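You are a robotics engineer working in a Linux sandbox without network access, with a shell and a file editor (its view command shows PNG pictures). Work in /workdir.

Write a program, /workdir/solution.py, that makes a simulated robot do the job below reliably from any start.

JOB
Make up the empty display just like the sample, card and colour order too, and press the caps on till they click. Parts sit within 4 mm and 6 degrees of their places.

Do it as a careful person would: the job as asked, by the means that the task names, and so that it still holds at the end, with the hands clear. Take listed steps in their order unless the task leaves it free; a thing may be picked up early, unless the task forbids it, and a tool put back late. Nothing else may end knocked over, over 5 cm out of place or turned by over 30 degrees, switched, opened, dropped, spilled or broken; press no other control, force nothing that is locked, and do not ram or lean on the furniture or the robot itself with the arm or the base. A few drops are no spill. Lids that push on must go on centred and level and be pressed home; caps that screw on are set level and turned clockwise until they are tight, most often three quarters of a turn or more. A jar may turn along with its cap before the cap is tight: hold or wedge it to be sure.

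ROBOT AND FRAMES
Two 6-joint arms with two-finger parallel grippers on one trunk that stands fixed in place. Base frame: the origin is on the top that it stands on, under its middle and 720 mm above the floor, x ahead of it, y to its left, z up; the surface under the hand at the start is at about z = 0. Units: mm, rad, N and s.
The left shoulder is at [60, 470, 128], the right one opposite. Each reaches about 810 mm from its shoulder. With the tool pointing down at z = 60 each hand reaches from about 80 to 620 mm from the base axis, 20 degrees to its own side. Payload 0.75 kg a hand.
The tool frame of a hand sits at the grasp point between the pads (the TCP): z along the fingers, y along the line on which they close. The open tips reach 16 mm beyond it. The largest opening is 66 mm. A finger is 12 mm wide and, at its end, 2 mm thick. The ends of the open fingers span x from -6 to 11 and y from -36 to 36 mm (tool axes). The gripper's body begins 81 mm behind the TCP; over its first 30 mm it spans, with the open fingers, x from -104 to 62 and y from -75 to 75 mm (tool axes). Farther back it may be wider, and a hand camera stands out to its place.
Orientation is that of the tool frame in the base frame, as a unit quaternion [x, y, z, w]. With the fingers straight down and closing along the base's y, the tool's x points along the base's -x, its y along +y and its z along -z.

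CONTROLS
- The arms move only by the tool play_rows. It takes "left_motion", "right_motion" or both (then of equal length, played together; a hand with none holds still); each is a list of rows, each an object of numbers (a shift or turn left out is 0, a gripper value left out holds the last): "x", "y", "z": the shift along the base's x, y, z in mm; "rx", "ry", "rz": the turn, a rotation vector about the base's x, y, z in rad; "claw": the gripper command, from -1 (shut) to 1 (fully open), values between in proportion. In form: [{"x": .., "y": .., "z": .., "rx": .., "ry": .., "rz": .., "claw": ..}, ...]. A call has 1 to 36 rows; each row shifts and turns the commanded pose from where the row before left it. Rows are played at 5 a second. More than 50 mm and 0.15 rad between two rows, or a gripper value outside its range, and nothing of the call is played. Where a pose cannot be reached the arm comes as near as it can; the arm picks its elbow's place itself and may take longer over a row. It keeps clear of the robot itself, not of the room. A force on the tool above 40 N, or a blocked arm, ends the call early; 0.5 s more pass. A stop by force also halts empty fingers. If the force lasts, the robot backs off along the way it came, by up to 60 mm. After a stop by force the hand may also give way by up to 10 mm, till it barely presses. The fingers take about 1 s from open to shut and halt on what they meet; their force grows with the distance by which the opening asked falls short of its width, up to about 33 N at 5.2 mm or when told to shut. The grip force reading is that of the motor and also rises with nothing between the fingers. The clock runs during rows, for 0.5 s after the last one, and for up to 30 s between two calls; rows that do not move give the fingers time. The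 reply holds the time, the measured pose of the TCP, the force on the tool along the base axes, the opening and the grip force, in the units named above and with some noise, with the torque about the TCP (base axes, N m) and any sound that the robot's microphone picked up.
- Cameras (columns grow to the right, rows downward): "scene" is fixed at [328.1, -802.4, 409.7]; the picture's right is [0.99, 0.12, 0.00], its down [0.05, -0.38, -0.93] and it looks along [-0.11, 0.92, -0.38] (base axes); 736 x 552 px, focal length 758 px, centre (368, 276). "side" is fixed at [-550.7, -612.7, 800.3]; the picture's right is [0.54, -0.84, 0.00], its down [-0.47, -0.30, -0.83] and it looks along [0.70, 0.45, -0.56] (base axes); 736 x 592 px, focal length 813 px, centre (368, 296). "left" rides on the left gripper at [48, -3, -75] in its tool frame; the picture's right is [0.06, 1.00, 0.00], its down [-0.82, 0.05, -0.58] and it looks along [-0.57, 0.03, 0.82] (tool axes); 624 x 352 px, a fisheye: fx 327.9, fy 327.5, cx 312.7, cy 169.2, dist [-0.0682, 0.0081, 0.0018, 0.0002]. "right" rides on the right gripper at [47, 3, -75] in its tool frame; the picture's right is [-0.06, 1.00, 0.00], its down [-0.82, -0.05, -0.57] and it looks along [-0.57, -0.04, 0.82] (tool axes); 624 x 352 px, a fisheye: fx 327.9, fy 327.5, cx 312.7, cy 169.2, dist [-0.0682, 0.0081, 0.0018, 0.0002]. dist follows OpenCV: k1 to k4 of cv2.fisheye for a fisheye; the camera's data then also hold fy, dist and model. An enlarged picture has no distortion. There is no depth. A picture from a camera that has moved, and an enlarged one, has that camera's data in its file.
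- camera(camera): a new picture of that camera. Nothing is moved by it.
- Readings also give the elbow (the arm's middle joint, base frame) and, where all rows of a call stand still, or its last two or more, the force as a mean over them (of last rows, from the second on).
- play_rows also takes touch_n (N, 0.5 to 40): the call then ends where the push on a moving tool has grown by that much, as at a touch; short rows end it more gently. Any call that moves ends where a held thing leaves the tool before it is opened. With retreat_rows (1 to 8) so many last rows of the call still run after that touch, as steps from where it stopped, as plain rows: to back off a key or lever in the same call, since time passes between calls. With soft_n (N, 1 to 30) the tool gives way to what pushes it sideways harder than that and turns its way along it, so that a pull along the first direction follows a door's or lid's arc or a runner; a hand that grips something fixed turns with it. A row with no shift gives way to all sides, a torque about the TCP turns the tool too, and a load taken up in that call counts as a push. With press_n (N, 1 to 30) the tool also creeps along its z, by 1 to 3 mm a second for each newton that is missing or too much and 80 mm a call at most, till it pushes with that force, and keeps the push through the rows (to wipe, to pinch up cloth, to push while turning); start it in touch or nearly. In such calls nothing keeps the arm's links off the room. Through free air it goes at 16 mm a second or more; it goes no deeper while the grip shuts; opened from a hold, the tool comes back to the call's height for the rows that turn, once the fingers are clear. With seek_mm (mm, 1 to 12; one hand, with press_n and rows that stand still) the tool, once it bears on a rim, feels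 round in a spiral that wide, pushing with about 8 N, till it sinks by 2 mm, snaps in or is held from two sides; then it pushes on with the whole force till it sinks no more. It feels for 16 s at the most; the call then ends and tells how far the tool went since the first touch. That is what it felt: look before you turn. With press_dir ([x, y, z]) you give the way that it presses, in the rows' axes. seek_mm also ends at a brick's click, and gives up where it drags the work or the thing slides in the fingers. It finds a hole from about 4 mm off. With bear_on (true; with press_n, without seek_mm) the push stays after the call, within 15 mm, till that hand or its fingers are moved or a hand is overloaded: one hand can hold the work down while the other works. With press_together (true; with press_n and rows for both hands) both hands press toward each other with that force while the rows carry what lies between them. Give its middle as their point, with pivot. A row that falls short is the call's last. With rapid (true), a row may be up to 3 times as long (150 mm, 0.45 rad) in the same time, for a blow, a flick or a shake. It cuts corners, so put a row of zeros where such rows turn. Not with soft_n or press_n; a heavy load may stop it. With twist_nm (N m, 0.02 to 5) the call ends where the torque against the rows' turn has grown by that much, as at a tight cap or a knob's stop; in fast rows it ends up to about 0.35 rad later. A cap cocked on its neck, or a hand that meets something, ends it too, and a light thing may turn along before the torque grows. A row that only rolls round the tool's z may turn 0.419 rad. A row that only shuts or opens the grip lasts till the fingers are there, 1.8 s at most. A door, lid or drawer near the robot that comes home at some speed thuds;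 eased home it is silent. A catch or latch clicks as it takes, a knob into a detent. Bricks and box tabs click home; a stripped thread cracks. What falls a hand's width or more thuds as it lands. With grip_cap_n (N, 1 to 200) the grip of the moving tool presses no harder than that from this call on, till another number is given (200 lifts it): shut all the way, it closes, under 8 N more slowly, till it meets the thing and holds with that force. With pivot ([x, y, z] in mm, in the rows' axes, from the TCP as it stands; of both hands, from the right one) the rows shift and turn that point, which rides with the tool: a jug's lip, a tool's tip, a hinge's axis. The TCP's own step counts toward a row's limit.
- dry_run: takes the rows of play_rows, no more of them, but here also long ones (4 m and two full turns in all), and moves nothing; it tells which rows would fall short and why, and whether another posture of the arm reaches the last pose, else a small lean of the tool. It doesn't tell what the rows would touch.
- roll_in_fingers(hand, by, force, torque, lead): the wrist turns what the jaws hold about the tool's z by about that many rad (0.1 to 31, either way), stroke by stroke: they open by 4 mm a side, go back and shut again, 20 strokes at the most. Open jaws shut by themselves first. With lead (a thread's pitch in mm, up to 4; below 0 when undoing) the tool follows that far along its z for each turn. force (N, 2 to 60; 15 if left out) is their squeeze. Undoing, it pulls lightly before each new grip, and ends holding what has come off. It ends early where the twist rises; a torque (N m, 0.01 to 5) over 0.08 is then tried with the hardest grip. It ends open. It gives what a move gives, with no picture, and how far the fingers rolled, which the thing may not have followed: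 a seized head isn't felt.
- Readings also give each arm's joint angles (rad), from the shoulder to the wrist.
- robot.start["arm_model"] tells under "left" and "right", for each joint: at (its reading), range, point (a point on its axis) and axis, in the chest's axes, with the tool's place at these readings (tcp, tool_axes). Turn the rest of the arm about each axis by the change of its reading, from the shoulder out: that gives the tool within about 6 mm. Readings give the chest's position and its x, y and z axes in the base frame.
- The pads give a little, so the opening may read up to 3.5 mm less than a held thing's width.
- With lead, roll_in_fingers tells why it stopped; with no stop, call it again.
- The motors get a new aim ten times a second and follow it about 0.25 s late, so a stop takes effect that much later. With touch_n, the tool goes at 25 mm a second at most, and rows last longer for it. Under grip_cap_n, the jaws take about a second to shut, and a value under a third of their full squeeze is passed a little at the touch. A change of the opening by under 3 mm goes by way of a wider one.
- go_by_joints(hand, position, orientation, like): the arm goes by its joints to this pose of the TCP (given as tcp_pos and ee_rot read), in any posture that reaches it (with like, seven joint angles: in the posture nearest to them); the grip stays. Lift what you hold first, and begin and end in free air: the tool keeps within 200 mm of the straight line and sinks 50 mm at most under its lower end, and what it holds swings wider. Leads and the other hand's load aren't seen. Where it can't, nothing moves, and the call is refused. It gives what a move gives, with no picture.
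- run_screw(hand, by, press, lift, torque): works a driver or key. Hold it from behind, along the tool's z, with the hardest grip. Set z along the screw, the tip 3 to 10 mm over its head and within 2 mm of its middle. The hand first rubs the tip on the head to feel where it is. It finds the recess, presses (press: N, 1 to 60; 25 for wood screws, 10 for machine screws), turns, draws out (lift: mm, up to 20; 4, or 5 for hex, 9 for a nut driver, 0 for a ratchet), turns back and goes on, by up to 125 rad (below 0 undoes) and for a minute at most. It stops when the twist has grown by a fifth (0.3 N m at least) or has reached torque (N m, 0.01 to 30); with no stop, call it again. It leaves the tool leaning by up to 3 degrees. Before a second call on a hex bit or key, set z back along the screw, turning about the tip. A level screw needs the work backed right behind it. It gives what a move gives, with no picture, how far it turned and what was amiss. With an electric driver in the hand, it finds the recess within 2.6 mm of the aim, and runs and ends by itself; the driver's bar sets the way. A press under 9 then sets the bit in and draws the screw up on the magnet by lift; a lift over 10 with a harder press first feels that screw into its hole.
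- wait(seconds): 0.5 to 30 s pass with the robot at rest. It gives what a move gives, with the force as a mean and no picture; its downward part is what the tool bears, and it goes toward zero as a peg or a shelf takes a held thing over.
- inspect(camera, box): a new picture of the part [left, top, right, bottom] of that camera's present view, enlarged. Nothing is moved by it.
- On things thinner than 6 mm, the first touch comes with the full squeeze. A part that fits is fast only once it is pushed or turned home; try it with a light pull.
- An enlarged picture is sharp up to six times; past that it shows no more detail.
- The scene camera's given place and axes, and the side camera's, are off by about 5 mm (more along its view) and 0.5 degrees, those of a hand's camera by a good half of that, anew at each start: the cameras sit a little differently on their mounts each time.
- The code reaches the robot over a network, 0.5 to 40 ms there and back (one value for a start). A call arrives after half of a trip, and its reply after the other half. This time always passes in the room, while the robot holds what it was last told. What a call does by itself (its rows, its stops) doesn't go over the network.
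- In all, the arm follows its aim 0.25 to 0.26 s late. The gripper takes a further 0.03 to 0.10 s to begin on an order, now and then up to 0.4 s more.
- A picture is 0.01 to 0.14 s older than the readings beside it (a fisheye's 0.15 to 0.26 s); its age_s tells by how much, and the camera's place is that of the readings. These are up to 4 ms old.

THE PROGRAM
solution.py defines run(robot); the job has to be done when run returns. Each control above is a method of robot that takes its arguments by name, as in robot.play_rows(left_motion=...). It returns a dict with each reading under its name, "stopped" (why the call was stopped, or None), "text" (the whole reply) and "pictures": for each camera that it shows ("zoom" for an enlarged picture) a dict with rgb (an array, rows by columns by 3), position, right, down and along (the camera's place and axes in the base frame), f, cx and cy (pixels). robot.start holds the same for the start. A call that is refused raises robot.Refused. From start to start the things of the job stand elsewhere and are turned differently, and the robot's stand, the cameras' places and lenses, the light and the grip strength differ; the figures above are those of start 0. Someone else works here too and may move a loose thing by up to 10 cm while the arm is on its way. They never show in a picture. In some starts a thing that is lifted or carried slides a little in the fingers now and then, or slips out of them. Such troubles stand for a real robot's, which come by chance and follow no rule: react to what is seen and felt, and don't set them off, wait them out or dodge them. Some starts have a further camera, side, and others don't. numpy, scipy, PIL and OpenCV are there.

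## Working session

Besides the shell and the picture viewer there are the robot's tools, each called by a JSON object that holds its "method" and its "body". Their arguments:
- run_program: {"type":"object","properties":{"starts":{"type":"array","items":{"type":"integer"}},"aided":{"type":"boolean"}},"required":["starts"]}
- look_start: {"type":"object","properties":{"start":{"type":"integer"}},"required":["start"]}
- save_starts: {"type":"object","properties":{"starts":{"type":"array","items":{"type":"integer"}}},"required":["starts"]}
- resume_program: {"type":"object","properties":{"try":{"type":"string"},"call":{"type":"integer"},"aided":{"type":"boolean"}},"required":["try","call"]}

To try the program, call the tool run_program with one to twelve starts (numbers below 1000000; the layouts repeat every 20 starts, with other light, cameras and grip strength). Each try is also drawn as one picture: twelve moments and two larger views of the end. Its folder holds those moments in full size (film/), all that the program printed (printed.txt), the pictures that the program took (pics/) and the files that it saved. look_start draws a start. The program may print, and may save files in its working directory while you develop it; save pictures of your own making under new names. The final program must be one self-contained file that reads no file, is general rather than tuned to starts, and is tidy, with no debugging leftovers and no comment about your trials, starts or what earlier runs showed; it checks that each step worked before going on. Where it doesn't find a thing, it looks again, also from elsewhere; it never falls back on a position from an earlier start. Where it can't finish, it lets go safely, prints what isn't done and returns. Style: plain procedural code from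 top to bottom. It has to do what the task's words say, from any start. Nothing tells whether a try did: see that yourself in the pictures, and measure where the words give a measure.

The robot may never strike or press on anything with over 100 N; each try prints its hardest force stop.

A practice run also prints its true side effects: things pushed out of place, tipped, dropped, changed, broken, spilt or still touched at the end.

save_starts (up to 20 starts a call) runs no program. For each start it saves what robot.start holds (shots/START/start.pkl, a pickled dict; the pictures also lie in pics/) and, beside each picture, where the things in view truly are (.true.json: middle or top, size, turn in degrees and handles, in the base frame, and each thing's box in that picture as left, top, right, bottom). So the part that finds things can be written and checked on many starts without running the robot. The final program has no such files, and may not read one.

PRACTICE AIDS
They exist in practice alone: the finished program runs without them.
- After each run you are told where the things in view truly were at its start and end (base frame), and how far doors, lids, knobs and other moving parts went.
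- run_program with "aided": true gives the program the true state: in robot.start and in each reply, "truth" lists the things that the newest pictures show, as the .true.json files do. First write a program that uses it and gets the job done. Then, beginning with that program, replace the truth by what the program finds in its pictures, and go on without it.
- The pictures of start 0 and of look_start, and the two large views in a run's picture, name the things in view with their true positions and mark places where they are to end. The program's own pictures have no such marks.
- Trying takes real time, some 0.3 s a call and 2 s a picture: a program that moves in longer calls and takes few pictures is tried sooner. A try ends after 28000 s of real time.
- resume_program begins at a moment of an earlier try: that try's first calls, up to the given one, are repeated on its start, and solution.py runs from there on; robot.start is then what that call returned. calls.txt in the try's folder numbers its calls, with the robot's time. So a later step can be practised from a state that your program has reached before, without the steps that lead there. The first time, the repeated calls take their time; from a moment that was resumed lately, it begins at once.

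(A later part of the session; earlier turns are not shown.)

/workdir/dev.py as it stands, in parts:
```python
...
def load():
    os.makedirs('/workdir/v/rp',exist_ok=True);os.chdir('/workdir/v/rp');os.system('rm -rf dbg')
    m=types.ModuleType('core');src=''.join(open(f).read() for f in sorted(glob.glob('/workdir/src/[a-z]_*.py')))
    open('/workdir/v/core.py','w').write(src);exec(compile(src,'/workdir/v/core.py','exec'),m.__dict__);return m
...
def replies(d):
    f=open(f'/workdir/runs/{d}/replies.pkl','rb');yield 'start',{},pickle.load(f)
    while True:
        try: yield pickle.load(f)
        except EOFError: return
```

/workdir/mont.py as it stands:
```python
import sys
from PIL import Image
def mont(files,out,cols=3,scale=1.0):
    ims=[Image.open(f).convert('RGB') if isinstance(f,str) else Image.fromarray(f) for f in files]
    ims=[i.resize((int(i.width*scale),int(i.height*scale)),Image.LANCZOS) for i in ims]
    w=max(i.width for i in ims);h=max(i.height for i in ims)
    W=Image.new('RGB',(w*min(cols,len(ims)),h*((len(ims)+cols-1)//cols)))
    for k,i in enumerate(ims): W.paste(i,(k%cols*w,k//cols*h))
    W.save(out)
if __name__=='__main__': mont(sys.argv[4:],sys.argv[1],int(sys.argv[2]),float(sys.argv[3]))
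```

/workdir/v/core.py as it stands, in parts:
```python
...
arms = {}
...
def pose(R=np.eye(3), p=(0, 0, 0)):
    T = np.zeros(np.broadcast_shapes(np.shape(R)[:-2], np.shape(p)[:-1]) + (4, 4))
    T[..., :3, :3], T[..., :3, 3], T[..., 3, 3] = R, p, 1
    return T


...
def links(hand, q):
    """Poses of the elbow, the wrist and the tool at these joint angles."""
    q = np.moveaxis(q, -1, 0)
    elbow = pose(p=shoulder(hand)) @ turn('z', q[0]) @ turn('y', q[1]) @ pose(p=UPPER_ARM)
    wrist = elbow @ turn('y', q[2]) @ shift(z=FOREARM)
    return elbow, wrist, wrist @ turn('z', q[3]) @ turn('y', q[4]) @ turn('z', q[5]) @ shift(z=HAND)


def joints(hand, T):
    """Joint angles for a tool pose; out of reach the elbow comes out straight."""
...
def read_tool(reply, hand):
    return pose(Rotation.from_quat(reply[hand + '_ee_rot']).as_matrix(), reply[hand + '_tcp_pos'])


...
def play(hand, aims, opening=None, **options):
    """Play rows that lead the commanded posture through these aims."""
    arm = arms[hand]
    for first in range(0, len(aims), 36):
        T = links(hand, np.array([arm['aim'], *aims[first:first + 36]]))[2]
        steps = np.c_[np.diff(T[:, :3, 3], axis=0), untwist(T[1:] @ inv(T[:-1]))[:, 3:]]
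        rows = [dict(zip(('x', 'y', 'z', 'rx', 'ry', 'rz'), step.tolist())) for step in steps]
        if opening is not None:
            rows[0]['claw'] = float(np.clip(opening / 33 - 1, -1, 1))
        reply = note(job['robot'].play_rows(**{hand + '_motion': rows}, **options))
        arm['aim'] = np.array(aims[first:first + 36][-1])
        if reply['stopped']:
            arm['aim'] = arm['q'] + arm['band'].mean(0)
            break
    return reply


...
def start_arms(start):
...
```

```bash
cd /workdir
sed -n '/things/,$p' runs/011_start11/log.txt | tail -n +2 | sed 's/  */ /g' | cut -c1-150 | awk '/PLAN/{n++} n<=1' | tail -22; cat > t6.py <<'E'
from dev import *
K=load();d=sys.argv[1];a,b=int(sys.argv[2]),int(sys.argv[3])
K.start_arms(next(replies(d))[2]);cmd={h:K.links(h,K.arms[h]['aim'])[2] for h in K.HANDS};np.set_printoptions(precision=1,suppress=True,linewidth=200,formatter={'float':lambda x:'%6.1f'%x})
prev={};pa={}
for i,(n,k,r) in enumerate(replies(d)):
    if n!='play_rows': continue
    h='left' if 'left_motion' in k else 'right'
    for row in k[h+'_motion']:
        T=cmd[h];cmd[h]=K.pose(K.Rotation.from_rotvec([row['rx'],row['ry'],row['rz']]).as_matrix()@T[:3,:3],T[:3,3]+[row['x'],row['y'],row['z']])
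    q=K.joints(h,K.read_tool(r,h));aim=K.joints(h,cmd[h])
    if a<=i<=b: print(i,h[0],'daim',(aim-pa[h])*1e3,'dq',(q-prev[h])*1e3,'lag',(aim-q)*1e3)
    prev[h]=q;pa[h]=aim
print(q)
E
python3 t6.py 011_start0 41 86
```

```text
[54 121s] lifted 20.10
[55 121s] fit tube 1 0.77 149 [-1.01 -0.19 -1.4 -0.39 0.47 0.14]
[57 130s] fit block 0.97 184 [ 0.39 0.16 -0.73 -0. 0.01 0.24]
[57 130s] fit tube 1 0.59 149 [-0.14 0.67 1.21 0.83 0.04 0. ]
[57 130s] at 35 [ 2.8 -0.94 68.06 -0.08 1.78 -0.3 ]
[59 133s] settle left 0 [-0.12 0.45 1.32] [-0.05 0.33 0.21]
[60 133s] fit block 0.98 184 [0.26 0.29 0.1 0. 0.03 0.03]
[60 133s] fit tube 1 0.63 147 [-0.17 -0.84 0.45 -0.52 0.15 0.05]
[60 133s] at 14 [-0.03 0.22 44.32 -0.56 0.08 0.24]
[66 141s] settle left 4 [ 0.79 1.35 -0.29] [0.17 0.02 0.37]
[67 141s] fit block 0.98 191 [ 0.04 -0.26 -0.26 0. 0. 0.03]
[67 141s] fit tube 1 0.74 149 [ 0.38 -1.64 0.43 -1.02 -0.2 -0.05]
[67 141s] at 4 [ 0.02 -0.33 33.16 -1. 0.11 0.23]
[73 149s] settle left 4 [-1.25 0.96 -1.87] [0.33 0.4 0.04]
[74 151s] in 4 [ 1.89 2.69 28.61 0.59 -0.03 -0.58] (2.50 -3.90 7.10) 20.10
[75 152s] in 10 [ 2.49 6.15 28.42 1.44 -0.29 -0.48] (1.90 -3.70 9.20) 20.10
[76 154s] in 18 [ 2.94 9.07 28.33 2.44 -0.61 -0.9 ] (2.90 -5.30 13.10) 20.10
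[77 156s] in 26 [ 4.1 11.1 28.1 3.31 -0.8 -1.04] (-0.10 1.30 13.90) 20.10
[79 158s] TEXT left hand out of reach, approached as far as the arm can: row 1 (row 1: the arm can't take that pose from this posture; short by 0.0 mm
[79 158s] released [ 3.11 11.64 29.04 3.37 -0.58 -0.86]
[83 163s] fit block 1.00 258 [-0.27 0.29 -0.28 0. 0.1 -0.08]
[83 163s] fit tube 1 0.17 86 [ 0.09 -0.03 -0.02 0.1 0.28 0. ]
41 l daim [  13.1   29.0   16.8   -9.0  -29.6   10.3] dq [   8.3   27.5    6.8   -2.8  -26.3   10.6] lag [ -10.4   28.4   11.4   16.9  -29.9  -13.8]
42 l daim [   9.7   31.8    4.5   -3.0  -32.0   -3.8] dq [  12.4   31.2    6.6   -3.1  -35.9    0.1] lag [ -13.1   29.0    9.4   17.0  -26.1  -17.7]
43 l daim [   6.0   32.2    0.2   -2.7  -23.8    5.5] dq [   3.1   34.0   -0.4   -4.1  -20.5    5.5] lag [ -10.1   27.2    9.9   18.4  -29.3  -17.7]
44 l daim [   2.9  -33.8    0.6    7.4   -3.2   -6.6] dq [   2.5   -0.5   -0.1    4.4   -1.6   -8.6] lag [  -9.7   -6.2   10.6   21.5  -31.0  -15.6]
46 l daim [   0.5   50.7   22.7   -7.7  -41.2    5.3] dq [   1.7   13.2   28.3   -1.9  -45.1    2.8] lag [ -11.0   31.4    5.0   15.7  -27.0  -13.1]
47 l daim [  -5.8    4.6  -15.6   -1.8    9.9    0.7] dq [   0.5    7.5   -6.2   -9.0    5.7    4.0] lag [ -17.3   28.5   -4.4   23.0  -22.7  -16.4]
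48 l daim [  -1.8  -35.9    0.6   12.5   -6.5   -5.6] dq [  -0.7   -0.4   -5.9   13.5    1.1    0.4] lag [ -18.4   -7.0    2.1   21.9  -30.3  -22.4]
49 l daim [  -1.1   -2.5   16.1   -8.1   -2.8   -3.7] dq [  -1.5   -3.1    8.4   -4.3   -2.5   -3.3] lag [ -18.0   -6.4    9.8   18.2  -30.6  -22.8]
50 l daim [   0.4    0.6  -10.2   -1.9   -0.3   -0.4] dq [   0.8   -1.4    1.1   -5.2   -2.0    2.1] lag [ -18.3   -4.4   -1.5   21.5  -28.8  -25.4]
51 l daim [  -0.3   36.3   -3.0    6.4    8.7   -2.5] dq [  -3.8    3.8   -1.8    5.6    1.2   -8.1] lag [ -14.8   28.1   -2.6   22.3  -21.3  -19.8]
52 l daim [   0.0    0.0    0.0    0.0    0.0    0.0] dq [  -0.8    0.3   -0.4   -0.1    0.4    0.3] lag [ -14.0   27.7   -2.2   22.4  -21.7  -20.1]
53 l daim [   0.0    0.0    0.0    0.0    0.0    0.0] dq [   0.1    0.4   -0.6    0.0    0.2    0.1] lag [ -14.1   27.3   -1.6   22.4  -21.9  -20.2]
55 l daim [  -0.7  -46.4  -18.7   -0.2   32.3    7.4] dq [   0.5  -11.7  -16.1    0.3   32.2    1.1] lag [ -15.3   -7.4   -4.2   21.9  -21.8  -13.9]
56 l daim [  -0.5  -15.6  -20.4   -0.1   31.5    2.6] dq [   0.5   -9.4  -29.0   -0.5   37.6    8.8] lag [ -16.2  -13.5    4.4   22.3  -27.9  -20.2]
57 l daim [  -0.9  -18.2  -11.5   -0.0   26.1   -6.2] dq [  -1.2  -21.3   -9.4    1.3   23.2   -9.1] lag [ -15.9  -10.5    2.3   20.9  -25.0  -17.2]
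58 l daim [  -0.0   -8.1  -23.4   -3.2   35.2    8.4] dq [  -3.6   -6.5  -26.1    1.0   35.2    4.4] lag [ -12.3  -12.1    5.0   16.7  -25.1  -13.2]
60 l daim [-258.4  443.7 -747.2  156.7 -306.4 2320.6] dq [-270.3  455.5 -808.4  176.6 -241.0 2312.2] lag [  -0.4  -23.9   66.2   -3.2  -90.4   -4.8]
61 l daim [   0.0    0.0    0.0    0.0    0.0    0.0] dq [  -0.1    0.5   -1.2   -0.0    0.7    0.1] lag [  -0.4  -24.4   67.5   -3.2  -91.2   -4.9]
63 l daim [  11.4  -50.2   75.5  -14.8  -65.7   -4.8] dq [   7.8   -7.1   60.3  -11.2  -62.9   -0.7] lag [   3.3  -67.5   82.6   -6.8  -94.0   -9.0]
64 l daim [   2.6  -20.2   62.0  -11.3  -66.1    3.6] dq [   1.2  -29.4   79.7  -12.5  -70.1    1.0] lag [   4.8  -58.3   64.9   -5.6  -90.0   -6.4]
65 l daim [   1.5   49.8  -31.7    4.8   11.0   -3.9] dq [   0.6    2.0  -13.3    4.4   -0.7   -7.2] lag [   5.7  -10.4   46.6   -5.2  -78.4   -3.2]
66 l daim [   0.9    7.2   -4.4   -5.0    4.7    7.7] dq [   0.5   11.2  -12.2   -3.5    7.7    3.3] lag [   6.1  -14.4   54.4   -6.8  -81.4    1.2]
67 l daim [   0.4  -49.6   24.9    0.3  -11.2    2.6] dq [   0.2   -5.1   15.8    0.8   -9.5    4.7] lag [   6.3  -58.9   63.6   -7.3  -83.1   -0.9]
69 l daim [  -5.7   48.9   20.8    7.6  -24.3  -15.7] dq [  -0.5    2.4   26.7    7.0  -22.9  -15.1] lag [   1.1  -12.5   57.6   -6.8  -84.5   -1.5]
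70 l daim [  -0.7    1.6  -17.4   -3.0   -1.3    4.8] dq [  -1.3    2.3   -7.3   -2.0   -1.2    2.0] lag [   1.7  -13.1   47.6   -7.8  -84.6    1.3]
71 l daim [   5.1  -46.6   11.9    2.6   -0.1    1.0] dq [   1.5    0.3   -2.9   -1.0    2.2    4.1] lag [   5.4  -60.1   62.3   -4.2  -86.9   -1.7]
72 l daim [  -4.8   -0.9    4.3    1.7   -2.3   -5.6] dq [  -1.8   -0.4   -1.7    3.3    3.0   -2.0] lag [   2.4  -60.6   68.4   -5.8  -92.2   -5.3]
73 l daim [   4.2   46.5    6.0   -3.5   -5.3   -1.0] dq [   3.8    0.1   21.9   -3.9  -21.7   -1.3] lag [   2.8  -14.3   52.5   -5.4  -75.8   -5.0]
74 l daim [  -4.1  -47.0  -22.5    4.1   20.0    0.3] dq [  -0.2   -3.3  -18.6    2.2   19.8    0.6] lag [  -1.1  -58.0   48.6   -3.6  -75.5   -5.3]
76 l daim [  -1.4   49.6   10.0   -5.0   -9.7    0.5] dq [  -1.5    5.7    2.8   -4.0   -7.6   -0.1] lag [  -1.0  -14.1   55.8   -4.6  -77.5   -4.6]
77 l daim [   0.1  -45.6    2.5    2.6   -0.3    3.2] dq [  -0.1    0.6   -3.5   -0.2    6.7    5.3] lag [  -0.7  -60.3   61.8   -1.8  -84.5   -6.6]
78 l daim [   0.0   -1.9    6.0    1.0   -7.0   -6.4] dq [  -0.9   -9.7   15.0    2.7  -13.2   -5.2] lag [   0.2  -52.6   52.7   -3.6  -78.4   -7.8]
79 l daim [   3.1   48.0  -15.4   -3.6    8.2    2.4] dq [  -0.7    3.8   -1.8   -2.6   -2.3   -0.5] lag [   4.0   -8.4   39.1   -4.6  -67.9   -4.8]
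80 l daim [   1.9    4.0   -7.2    2.6    8.5    1.2] dq [   0.0    8.4  -18.2    2.2   17.2    2.0] lag [   5.9  -12.8   50.1   -4.3  -76.6   -5.7]
81 l daim [   1.9  -47.5   22.4   -3.3  -10.6   -2.9] dq [   3.8   -2.2    7.2   -2.3   -0.8   -3.2] lag [   4.0  -58.1   65.4   -5.3  -86.4   -5.4]
82 l daim [  -6.3    0.3   19.5    4.2  -25.7   -1.9] dq [  -1.5   -7.4   30.6    3.4  -31.5   -2.3] lag [  -0.8  -50.3   54.3   -4.5  -80.6   -5.0]
83 l daim [   4.4   47.6   14.9   -0.2  -17.5   -4.2] dq [  -0.1    9.0    6.6   -2.1   -8.8    0.2] lag [   3.8  -11.7   62.7   -2.6  -89.3   -9.4]
84 l daim [  -0.0    4.6   18.8    4.1  -22.8   -5.6] dq [   0.2    2.7   23.7    1.0  -27.6   -5.0] lag [   3.6   -9.9   57.8    0.5  -84.5  -10.0]
85 l daim [  -0.0    5.3   17.7    2.4  -22.4   -5.6] dq [   0.2    0.8   25.9    3.0  -29.0   -5.7] lag [   3.3   -5.3   49.6   -0.1  -77.9   -9.9]
[  -1.3    0.6    1.1    0.2    1.1    2.4]
```

```bash
cd /workdir && ls && wc -l src/*.py
```

```text
__pycache__
an1.py
build.py
cal1.py
cal2.py
cal3.py
dev.py
geo.py
kin.py
lib0.py
m1.py
m2.py
mont.py
pics
plot.py
runs
shots
solution.py
src
start0
surv.py
t1.py
t2.py
t3.py
t4.py
t5.py
t6.py
truth.py
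v
vis.py
  120 src/a_geo.py
  127 src/b_shapes.py
  203 src/c_vision.py
  141 src/d_find.py
  118 src/e_room.py
  151 src/f_move.py
  107 src/g_survey.py
   57 src/h_plan.py
   98 src/i_work.py
   17 src/y_run.py
   51 src/z_dev.py
 1190 total
```

```bash
cd /workdir && cat src/a_geo.py src/b_shapes.py
```

```text
"""Make up the empty display like the sample: tubes, cones, caps and the header card.

Both hand cameras survey the table, which also calibrates the arms. Each part is then
measured from close by before it is picked, in the fingers, and after it is placed.
Lengths are in mm, angles in rad; a pose is a 4 x 4 matrix.
"""
import cv2
import numpy as np
from scipy.optimize import least_squares, linear_sum_assignment
from scipy.spatial.transform import Rotation

HANDS = ('left', 'right')
SIDE = {'left': 1, 'right': -1}
arms = {}
things = {}
job = {}


class Trouble(Exception):
    """A step did not work."""


# ---------------------------------------------------------------- poses and kinematics

UPPER_ARM, FOREARM, HAND = np.array([59.55, 0, 300]), 300., 199.7
JOINT_LOW = np.array([-3.05, -1.81, .04, -3.05, -1.83, -3.05])
JOINT_HIGH = np.array([3.05, 1.22, 3.1, 3.05, 2.19, 3.05])


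def unit(v):
    return v / (np.linalg.norm(v, axis=-1, keepdims=True) + 1e-12)


def pose(R=np.eye(3), p=(0, 0, 0)):
    T = np.zeros(np.broadcast_shapes(np.shape(R)[:-2], np.shape(p)[:-1]) + (4, 4))
    T[..., :3, :3], T[..., :3, 3], T[..., 3, 3] = R, p, 1
    return T


def shift(x=0., y=0., z=0.):
    return pose(p=np.stack(np.broadcast_arrays(x, y, z), -1))


def turn(axis, angle):
    i, j = ('xyz'.index(axis) + np.array([1, 2])) % 3
    T = pose(p=np.zeros(np.shape(angle) + (3,)))
    T[..., i, i] = T[..., j, j] = np.cos(angle)
    T[..., j, i], T[..., i, j] = np.sin(angle), -np.sin(angle)
    return T


def flat(x, y, yaw, z=0.):
    return shift(x, y, z) @ turn('z', yaw)


def yaw_of(T):
    return np.arctan2(T[..., 1, 0], T[..., 0, 0])


def inv(T):
    R = np.swapaxes(T[..., :3, :3], -1, -2)
    return pose(R, -(R @ T[..., :3, 3:])[..., 0])


def apply(T, X):
    return np.asarray(X, float) @ np.swapaxes(T[..., :3, :3], -1, -2) + (T[:3, 3] if T.ndim == 2 else T[..., None, :3, 3])


def twist(v):
    v = np.array(v, float)
    return pose(Rotation.from_rotvec(v[..., 3:]).as_matrix(), v[..., :3])


def untwist(T):
    return np.concatenate([T[..., :3, 3], Rotation.from_matrix(T[..., :3, :3]).as_rotvec()], -1)


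def shoulder(hand):
    return np.array([60., 470. * SIDE[hand], 128.])


def links(hand, q):
    """Poses of the elbow, the wrist and the tool at these joint angles."""
    q = np.moveaxis(q, -1, 0)
    elbow = pose(p=shoulder(hand)) @ turn('z', q[0]) @ turn('y', q[1]) @ pose(p=UPPER_ARM)
    wrist = elbow @ turn('y', q[2]) @ shift(z=FOREARM)
    return elbow, wrist, wrist @ turn('z', q[3]) @ turn('y', q[4]) @ turn('z', q[5]) @ shift(z=HAND)


def joints(hand, T):
    """Joint angles for a tool pose; out of reach the elbow comes out straight."""
    w = T[..., :3, 3] - T[..., :3, 2] * HAND - shoulder(hand)
    upper, crook = np.linalg.norm(UPPER_ARM), np.arctan2(UPPER_ARM[0], UPPER_ARM[2])
    bend = np.arccos(np.clip((np.sum(w * w, -1) - upper ** 2 - FOREARM ** 2) / (2 * upper * FOREARM), -1, 1))
    waist = np.arctan2(w[..., 1], w[..., 0])
    lift = (np.arctan2(np.hypot(w[..., 0], w[..., 1]), w[..., 2]) - crook
            - np.arctan2(FOREARM * np.sin(bend), upper + FOREARM * np.cos(bend)))
    M = turn('y', -(lift + bend + crook)) @ turn('z', -waist) @ T
    return np.stack([waist, lift, bend + crook, np.arctan2(M[..., 1, 2], M[..., 0, 2]),
                     np.arccos(np.clip(M[..., 2, 2], -1, 1)), np.arctan2(M[..., 2, 1], -M[..., 2, 0])], -1)


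def true_tool(hand, q=None, errors=None):
    """Where the tool truly is when the joints read q."""
    q = arms[hand]['q'] if q is None else q
    errors = arms[hand]['errors'] if errors is None else errors
    return pose(p=errors[6:9]) @ links(hand, q + errors[:6])[2]


def true_camera(hand, q=None, errors=None):
    errors = arms[hand]['errors'] if errors is None else errors
    return true_tool(hand, q, errors) @ arms[hand]['mount'] @ twist(errors[9:])


def joints_for(hand, T):
    """What the joints must read for the tool to be truly at T."""
    errors = arms[hand]['errors']
    return joints(hand, pose(p=-errors[6:9]) @ T) - errors[:6]


# ---------------------------------------------------------------- the things of the job

# A tint is the way the colour changes across an edge from the outside in.
ANY, WARM, DARK, MILKY = (0, 0, 0), (.7, 0, -.7), (-.6, -.6, -.5), (0, .2, 1)
TINTS = {'brown': WARM, 'pink': (.7, -.7, .1), 'white': (.4, .5, .75), 'green': (-.7, .7, -.1)}
HOLES = [(x, -16.) for x in (-69., -23., 23., 69.)]
SLOT_Y, BLOCK_TOP = 28., 34.
RACK_PLACES = [(-25., 25.), (-25., -25.), (25., 25.), (25., -25.)]
TUBE_LENGTH, CONE_LENGTH, CAP_HEIGHT, CARD_HEIGHT = 94., 84., 16., 145.


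def box(length, width, z0, z1, tint, y=0.):
    """A solid; like a rod it is also kept as a hull, the points x with normals @ x <= limits."""
    mid, half = np.array([0, y, (z0 + z1) / 2]), np.array([length, width, z1 - z0]) / 2
    normals = np.r_[np.eye(3), -np.eye(3)]
    return dict(form='box', mid=mid, half=half, tint=tint, clear=False, hull=(normals, normals @ mid + np.tile(half, 2)))


def rod(z0, z1, r0, r1, tint, at=(0., 0.), clear=False):
    angles = np.arange(12) * np.pi / 6
    around = np.c_[np.cos(angles), np.sin(angles)]
    hull = np.r_[np.c_[around, 0 * angles], [[0, 0, 1], [0, 0, -1]]], np.r_[around @ at + max(r0, r1), z1, -z0]
    return dict(form='rod', at=np.array(at), z=(z0, z1), r=(r0, r1), tint=tint, clear=clear, hull=hull)


def disc(z, r, tint, at=(0., 0.)):
    return dict(form='disc', at=np.array(at), z=z, r=r, tint=tint)


def patch(mid, u, v, tint):
    """A flat rectangle with half sides u and v that is seen from the side of u x v."""
    return dict(form='patch', mid=np.array(mid, float), u=np.array(u, float), v=np.array(v, float), tint=tint)


SHAPES = {
    'block': [box(200, 85, 2.3, BLOCK_TOP, WARM), patch((0, SLOT_Y, BLOCK_TOP), (60.7, 0, 0), (0, 1.7, 0), DARK)]
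             + [disc(BLOCK_TOP, 11.2, DARK, at) for at in HOLES],
    'sample': [box(200, 85, 1, BLOCK_TOP, WARM), box(120, 2, BLOCK_TOP, 153, ANY, SLOT_Y)]
              + [rod(BLOCK_TOP, 87, 11, 11, None, at) for at in HOLES] + [rod(87, 103, 13, 13, ANY, at) for at in HOLES],
    'tube rack': [box(95, 95, .8, 30, ANY)] + [disc(30, 11.7, ANY, at) for at in RACK_PLACES],
    'cone rack': [box(90, 90, .4, 28, WARM)],
    'holder': [box(140, 50, 1, 24, WARM)],
    'card': [box(120, 2, 0, CARD_HEIGHT, ANY)],
    'tube': [rod(0, TUBE_LENGTH, 10.8, 10.8, MILKY, clear=True), disc(TUBE_LENGTH, 8.65, ANY)],
    'cone': [rod(0, CONE_LENGTH, 3, 6, ANY)],
    'cap': [rod(0, CAP_HEIGHT, 13, 13, ANY)],
}
SIZES = {'block': 120, 'sample': 175, 'tube rack': 80, 'cone rack': 75, 'holder': 85, 'card': 165, 'tube': 100, 'cone': 90, 'cap': 25}


def add_thing(name, kind, T, **more):
    things[name] = dict(name=name, kind=kind, shapes=SHAPES[kind], T=T, **more)
    return things[name]


def line(a, b, inward, tint, gap):
    length = np.linalg.norm(b - a)
    rows = np.tile([*a, *(b - a) / length, *inward, *tint], (max(2, int(length / gap)), 1))
    rows[:, :3] += (b - a) * ((np.arange(len(rows)) + .5) / len(rows))[:, None]
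    return rows


def ring(at, z, r, tint, gap):
    rows = np.tile([*at, z, 0., 0, 0, 0, 0, 0, *tint], (int(min(max(9 * r / gap, 12), 60)), 1))
    angles = np.arange(len(rows)) * 2 * np.pi / len(rows)
    out = np.array([np.cos(angles), np.sin(angles)]).T
    rows[:, :2] += r * out
    rows[:, 3:5], rows[:, 6:8] = out[:, ::-1] * [-1, 1], -out
    return rows


def outline(shape, eye, gap):
    """Samples of a shape's edges as seen from eye: rows of point, tangent, inward direction and tint."""
    rows, tint, form = [np.zeros((0, 12))], shape['tint'], shape['form']
    if tint is None:
        return rows[0]
    if form == 'box':
        e, half, axes = eye - shape['mid'], shape['half'], np.eye(3)
        for k in np.flatnonzero(half > 3):
            i, j = (k + 1) % 3, (k + 2) % 3
            for a, b in ((1, 1), (1, -1), (-1, 1), (-1, -1)):
                faces = int(a * e[i] > half[i]) + int(b * e[j] > half[j])
                if faces == 1 or faces == 2 and half.min() > 3:
                    mid, along = shape['mid'] + half * (a * axes[i] + b * axes[j]), half[k] * axes[k]
                    rows.append(line(mid - along, mid + along, -a * axes[i] - b * axes[j], tint if faces == 1 else ANY, gap))
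    elif form == 'line':
        rows.append(line(*shape['ends'], shape['inward'], tint, gap))
    elif form == 'disc' and eye[2] > shape['z']:
        rows.append(ring(shape['at'], shape['z'], shape['r'], tint, gap))
    elif form == 'patch' and np.cross(shape['u'], shape['v']) @ (eye - shape['mid']) > 0:
        mid, u, v = shape['mid'], shape['u'], shape['v']
        for a, b in ((u, v), (u, -v), (v, u), (v, -u)):
            rows.append(line(mid + b - a, mid + b + a, -unit(b), tint, gap))
    elif form == 'rod':
        (z0, z1), (r0, r1), at = shape['z'], shape['r'], shape['at']
        e = eye[:2] - at
        graze = (r0 + (r1 - r0) * (eye[2] - z0) / (z1 - z0)) / (np.linalg.norm(e) + 1e-9)
        if abs(graze) < 1:
            for angle in np.arctan2(e[1], e[0]) + np.arccos(graze) * np.array([-1, 1]):
                out = np.array([np.cos(angle), np.sin(angle), 0])
                rows.append(line(out * r0 + np.r_[at, z0], out * r1 + np.r_[at, z1], -out, tint, gap))
        for z, r, faced in ((z0, r0, eye[2] < z0), (z1, r1, eye[2] > z1)):
            rim = ring(at, z, r, tint, gap)
            front = -rim[:, 6:8] @ unit(e) > graze
            rim[front == faced, 9:] = 0
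            rows.append(rim[front | faced | shape['clear']])
    return np.vstack(rows)


def finger_hull(side, opening):
    normals = np.array([[0, -side, 0], [0, side, .42], [0, side, 0], [1, 0, .47], [-1, 0, .47],
                        [1, 0, 0], [-1, 0, 0], [0, 0, 1], [0, 0, -1]], float)
    return normals, np.array([-opening / 2, opening / 2 + 9.5, opening / 2 + 24, 16, 11, 30, 30, 17, 65])


def blocked(eye, X, hull, margin):
    """Which lines of sight from eye to the points X pass through a hull."""
    normals, limits = hull
    rate = normals @ (X - eye).T + 1e-12
    t = (limits + margin - normals @ eye)[:, None] / rate
    return np.where(rate < 0, t, 0).max(0) < np.where(rate > 0, t, 1).min(0, initial=1)


def solids(thing):
    return [s for s in thing['shapes'] if 'hull' in s]
```

```bash
cd /workdir && cat src/f_move.py src/e_room.py
```

```text
# ---------------------------------------------------------------- moving

# Friction holds each joint anywhere in a band round its aim; the edges of that band are learnt as it moves.
FRICTION_BAND = np.array([.002, .016, .005, .003, .003, .003])
# Postures of the right arm; those of the left are their mirror images.
PARK = (-.15, -.5, 1.7, 0, 1.85, -.15)
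WALL_VIEW = (.45, -.6, 1.95, 0, .95, 0)
SURVEY = ((1.34, -.07, 1.45, -.72, 1.59, -1.83), (1.36, .42, .72, -.84, 1.82, -1.93), (1.04, .03, 1.13, -.32, 1.57, -2.51),
          (1.16, .25, .93, .22, 1.53, 2.69), (.16, -.07, 1.36, .8, 1.98, 1.54), (.04, -.44, 1.84, .79, 1.33, 2.02),
          (.06, -.81, 1.93, .71, 1.53, 2.24))


def mirrored(hand, q):
    return np.array(q) * [-SIDE[hand], 1, 1, -SIDE[hand], 1, -SIDE[hand]]


def read_tool(reply, hand):
    return pose(Rotation.from_quat(reply[hand + '_ee_rot']).as_matrix(), reply[hand + '_tcp_pos'])


def place_thing(name, T):
    """Give a thing a new pose and take along what stands in or on it."""
    change = T @ inv(things[name]['T'])
    for rider in things.values():
        if rider.get('on') == name:
            place_thing(rider['name'], change @ rider['T'])
    things[name]['T'] = pose(Rotation.from_matrix(T[:3, :3]).as_matrix(), T[:3, 3])


def note(reply):
    """Take in the readings of a reply."""
    for hand, arm in arms.items():
        arm.update(q=joints(hand, read_tool(reply, hand)), opening=reply[hand + '_opening'])
        if arm['load']:
            place_thing(arm['load'], true_tool(hand) @ arm['hold'])
    return reply


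def play(hand, aims, opening=None, **options):
    """Play rows that lead the commanded posture through these aims."""
    arm = arms[hand]
    for first in range(0, len(aims), 36):
        T = links(hand, np.array([arm['aim'], *aims[first:first + 36]]))[2]
        steps = np.c_[np.diff(T[:, :3, 3], axis=0), untwist(T[1:] @ inv(T[:-1]))[:, 3:]]
        rows = [dict(zip(('x', 'y', 'z', 'rx', 'ry', 'rz'), step.tolist())) for step in steps]
        if opening is not None:
            rows[0]['claw'] = float(np.clip(opening / 33 - 1, -1, 1))
        reply = note(job['robot'].play_rows(**{hand + '_motion': rows}, **options))
        arm['aim'] = np.array(aims[first:first + 36][-1])
        if reply['stopped']:
            arm['aim'] = arm['q'] + arm['band'].mean(0)
            break
    return reply


def in_rows(hand, postures, step):
    """Aims along straight joint moves through the postures, at most step mm apart and eased at both ends."""
    q = np.vstack([between(a, b, 60) for a, b in zip([arms[hand]['aim'], *postures], postures)])
    T = links(hand, q)[2]
    change = untwist(inv(T[:-1]) @ T[1:])
    way = np.r_[0, np.cumsum(np.maximum(np.linalg.norm(change[:, :3], axis=1), np.linalg.norm(change[:, 3:], axis=1) * 300) + 1e-9)]
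    pace = np.ones(int(way[-1] / step) + 2)
    pace[[0, -1]] = .5
    return np.array([np.interp(np.cumsum(pace) / pace.sum() * way[-1], way, joint) for joint in q.T]).T


def learn_band(hand, before, way, same_way):
    """Update the friction band from where the joints came to rest after a move in these directions."""
    arm = arms[hand]
    lag, edge, joint = arm['aim'] - arm['q'], (way > 0).astype(int), np.arange(6)
    moved = (arm['q'] - before) * way > .0012
    surprise = np.where(moved | ((lag - arm['band'][edge, joint]) * way > 0), lag - arm['band'][edge, joint], 0)
    arm['band'][edge, joint] += surprise
    arm['band'][1 - edge, joint] += surprise * np.where(same_way, 1, .3)
    half = np.clip(np.diff(arm['band'], axis=0)[0] / 2, FRICTION_BAND * .3, FRICTION_BAND * 2.5)
    arm['band'][1 - edge, joint] = arm['band'][edge, joint] - 2 * half * way
    arm['way'] = np.where(moved, way, arm['way'])


def travel(hand, goal, opening=None):
    """Take the arm to a posture through free air."""
    arm = arms[hand]
    middle = arm['band'].mean(0)
    aims = in_rows(hand, [q + middle for q in route(hand, goal)], 28 if arm['load'] else 42)
    reply = play(hand, [*aims, aims[-1], aims[-1]], opening)
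    if reply['stopped']:
        raise Trouble(f"the {hand} arm was stopped on its way: {reply['stopped']}")
    way = np.where(aims[-1] > aims[max(0, len(aims) - 4)], 1, -1)
    far = abs(aims[-1] - aims[max(0, len(aims) - 4)]) > 2.5 * FRICTION_BAND
    learn_band(hand, arm['q'] - way * far, way, True)


def nudge(hand, T, learn=True, pace=6., **options):
    """One short, straight move of the tool to T, with each joint aimed past its friction."""
    arm = arms[hand]
    before, goal = arm['q'], joints_for(hand, T)
    way = np.where(abs(goal - before) > .0006, np.sign(goal - before), arm['way'])
    edge = arm['band'][(way > 0).astype(int), np.arange(6)]
    count = int(max(np.linalg.norm(T[:3, 3] - true_tool(hand)[:3, 3]) / pace, abs(goal - before).sum() / .1)) + 1
    aims = between(before, goal, count + 1) + edge
    reply = play(hand, [(arm['aim'] + aims[0]) / 2, *aims, aims[-1]], **options)
    if learn and not reply['stopped']:
        learn_band(hand, before, way, way == arm['way'])
    return reply


def glide(hand, T, step=20., pace=8.):
    """Move the tool to T along a straight line, correcting after each step."""
    start = true_tool(hand)
    whole = untwist(inv(start) @ T)
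    count = int(max(np.linalg.norm(whole[:3]), np.linalg.norm(whole[3:]) * 150) / step) + 1
    for k in range(1, count + 1):
        reply = nudge(hand, start @ twist(whole * k / count), pace=pace)
        if reply['stopped']:
            raise Trouble(f"the {hand} arm was stopped: {reply['stopped']}")


def settle(hand, T, point=GRIP_POINT, within=(.6, 1.), tries=5):
    """Glide to T and correct until this point of the tool is within so much sideways and in height."""
    glide(hand, T)
    for _ in range(tries):
        miss = apply(true_tool(hand), point) - apply(T, point)
        if np.hypot(*miss[:2]) < within[0] and abs(miss[2]) < within[1]:
            break
        glide(hand, T)
    log('settle', hand, _, apply(true_tool(hand), point) - apply(T, point), untwist(true_tool(hand) @ inv(T))[3:] * 57.3) #DEV


def set_opening(hand, opening, **options):
    return play(hand, [arms[hand]['aim']] * 3, opening, **options)


def look(hand, box=WIDE):
    view = make_view(hand, job['robot'].inspect(camera=hand, box=[int(v) for v in box])['pictures']['zoom'])
    VIEWS.append(view) #DEV
    return view


def look_at(hand, point, half=170):
    """An enlarged picture of the part of the hand camera's view round a point."""
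    Y = apply(inv(true_camera(hand)), point)
    size, half = np.array([624, 352]), np.array([half, min(half, 170)])
    middle = np.clip(size / 2 + 320 * np.arccos(unit(Y)[2]) * unit(Y[:2]), half, size - half)
    return look(hand, [*middle - half, *middle + half])


def park(hand):
    if abs(arms[hand]['q'] - mirrored(hand, PARK)).max() > .1:
        travel(hand, mirrored(hand, PARK))


# ---------------------------------------------------------------- keeping clear

GRIP_POINT = np.array([2.5, 0, 8])
# Balls (x, y, z, radius) that cover a finger, from its inner face outwards, and the gripper's body.
FINGER_BALLS = np.array([(2.5 + side * width, r, z, r) for z, width, r in
                         ((15, 3.5, 1.8), (9, 5, 2.5), (2, 7, 4), (-7, 9, 6), (-19, 12, 8.5), (-34, 17, 11), (-52, 16, 13))
                         for side in (-1, 0, 1)])
BODY_BALLS = np.array([(0, y, -86, 22) for y in (-56, -28, 0, 28, 56)] + [(48, 0, -88, 22), (28, 0, -105, 25), (-45, 0, -112, 27)]
                      + [(-88, y, -111, 30) for y in (-22, 22)] + [(0, 0, z, 42) for z in (-125, -165, -205)], float)
FIXTURES = [rod(0, 110, 62, 62, None), rod(0, 900, 45, 45, None)] + [rod(0, 150, 105, 105, None, shoulder(h)[:2]) for h in HANDS]


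def distance(shape, X):
    """Signed distance of points from a solid."""
    if shape['form'] == 'box':
        d = abs(X - shape['mid']) - shape['half']
    else:
        (z0, z1), off = shape['z'], X[..., :2] - shape['at']
        d = np.stack([np.hypot(off[..., 0], off[..., 1]) - max(shape['r']), abs(X[..., 2] - (z0 + z1) / 2) - (z1 - z0) / 2], -1)
    return np.linalg.norm(d.clip(min=0), axis=-1) + d.max(-1).clip(max=0)


def thing_balls(thing):
    """Balls that cover a part, in its own frame."""
    if thing['kind'] == 'card':
        return np.array([(x, 0, z, 3) for x in np.linspace(-58, 58, 7) for z in np.linspace(2, 143, 7)])
    (z0, z1), r = thing['shapes'][0]['z'], max(thing['shapes'][0]['r'])
    return np.array([(0, 0, z, r) for z in np.linspace(z0 + r * .6, z1 - r * .6, 6)])


def arm_balls(hand, q, opening, load=None):
    """Centres and radii of the balls that cover an arm and its load, a (thing, pose in the tool) pair."""
    elbow, wrist, tool = links(hand, q + arms[hand]['errors'][:6])
    finger = FINGER_BALLS + [0, opening / 2, 0, 0]
    balls = [finger, finger * [1, -1, 1, 1], BODY_BALLS + [0, 0, 0, 5]]
    if load:
        cover = thing_balls(load[0])
        balls.append(np.c_[apply(load[1], cover[:, :3]), cover[:, 3]])
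    balls = np.vstack(balls)
    along = np.linspace(0, 1, 7)[:, None]
    forearm = elbow[..., None, :3, 3] * (1 - along) + wrist[..., None, :3, 3] * along
    centres = np.concatenate([apply(tool, balls[:, :3]), forearm], -2) + arms[hand]['errors'][6:9]
    return centres, np.r_[balls[:, 3], np.full(len(along), 50.)]


def other(hand):
    return HANDS[hand == 'left']


def load_of(hand):
    name = arms[hand]['load']
    return (things[name], arms[hand]['hold']) if name else None


def clearance(hand, q, opening, load=None, skip=(), other_arm=True):
    """For each posture the least distance to the table, the wall behind the sample, the robot and the things."""
    X, radii = arm_balls(hand, q, opening, load)
    gap = X[..., 2] + (99. if 'table' in skip else 0.)
    for shape in FIXTURES:
        gap = np.minimum(gap, distance(shape, X))
    if 'sample' in things:
        behind = apply(inv(things['sample']['T']), X)[..., 1]
        gap = np.minimum(gap, 80 - behind)
    for name, thing in things.items():
        if name not in skip and name != arms[hand]['load'] and (other_arm or thing.get('on') != other(hand)):
            near = np.sum((X - thing['T'][:3, 3]) ** 2, -1) < (SIZES[thing['kind']] + 90) ** 2
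            for shape in solids(thing) if near.any() else ():
                gap[near] = np.minimum(gap[near], distance(shape, apply(inv(thing['T']), X[near])))
    if other_arm:
        for centre, radius in zip(*arm_balls(other(hand), arms[other(hand)]['q'], arms[other(hand)]['opening'])):
            if radius > 3:
                gap = np.minimum(gap, np.linalg.norm(X - centre, axis=-1) - radius)
    return np.min(gap - radii, -1)


def strain(q):
    """A cost that grows as a posture nears a joint's end, full stretch or a straight wrist."""
    room = np.minimum(np.minimum(q - JOINT_LOW, JOINT_HIGH - q).min(-1), np.minimum(q[..., 2] - .37, q[..., 4] - .25))
    return np.where(room < .05, np.inf, (.45 - room).clip(min=0) ** 2 * 12)


def between(a, b, count):
    return a + np.linspace(0, 1, count)[:, None] * (b - a)


def route(hand, goal):
    """Postures through which the arm gets to the goal in free air, raised and folded no more than needed."""
    opening, load = arms[hand]['opening'], load_of(hand)
    ends = np.array([arms[hand]['q'], goal])
    end_gaps, end_places = clearance(hand, ends, opening, load), links(hand, ends)[2][:, :3, 3]

    def shortfall(a, b):
        q = between(a, b, int(abs(b - a) @ [25, 25, 20, 8, 10, 5]) + 3)
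        away = np.linalg.norm(links(hand, q)[2][:, None, :3, 3] - end_places, axis=2)
        wanted = np.min(end_gaps - 2 + .25 * away, 1).clip(max=30)
        return max(0, np.max(wanted - clearance(hand, q, opening, load)))

    def stations(end):
        found = [(0, 0, end)]
        for lift in (.08, .17, .3, .45, .6):
            for fold in (0, .25, .6):
                q = np.clip(end + [0, -lift - fold * .7, fold, 0, lift - fold * .3, 0], JOINT_LOW + .05, JOINT_HIGH - .05)
                found.append((shortfall(end, q), lift + fold * .6, q))
        return found

    best = (np.inf, None)
    for a, b in sorted(((a, b) for firsts, lasts in [(stations(ends[0]), stations(goal))] for a in firsts for b in lasts),
                       key=lambda pair: max(pair[0][0], pair[1][0]) + pair[0][1] + pair[1][1]):
        if max(a[0], b[0]) >= best[0]:
            continue
        best = min(best, (max(a[0], b[0], shortfall(a[2], b[2])), [a[2], b[2], goal]), key=lambda option: option[0])
        if best[0] == 0:
            break
    if best[0] > 14:
        raise Trouble(f'no free way for the {hand} arm')
    return best[1]
```

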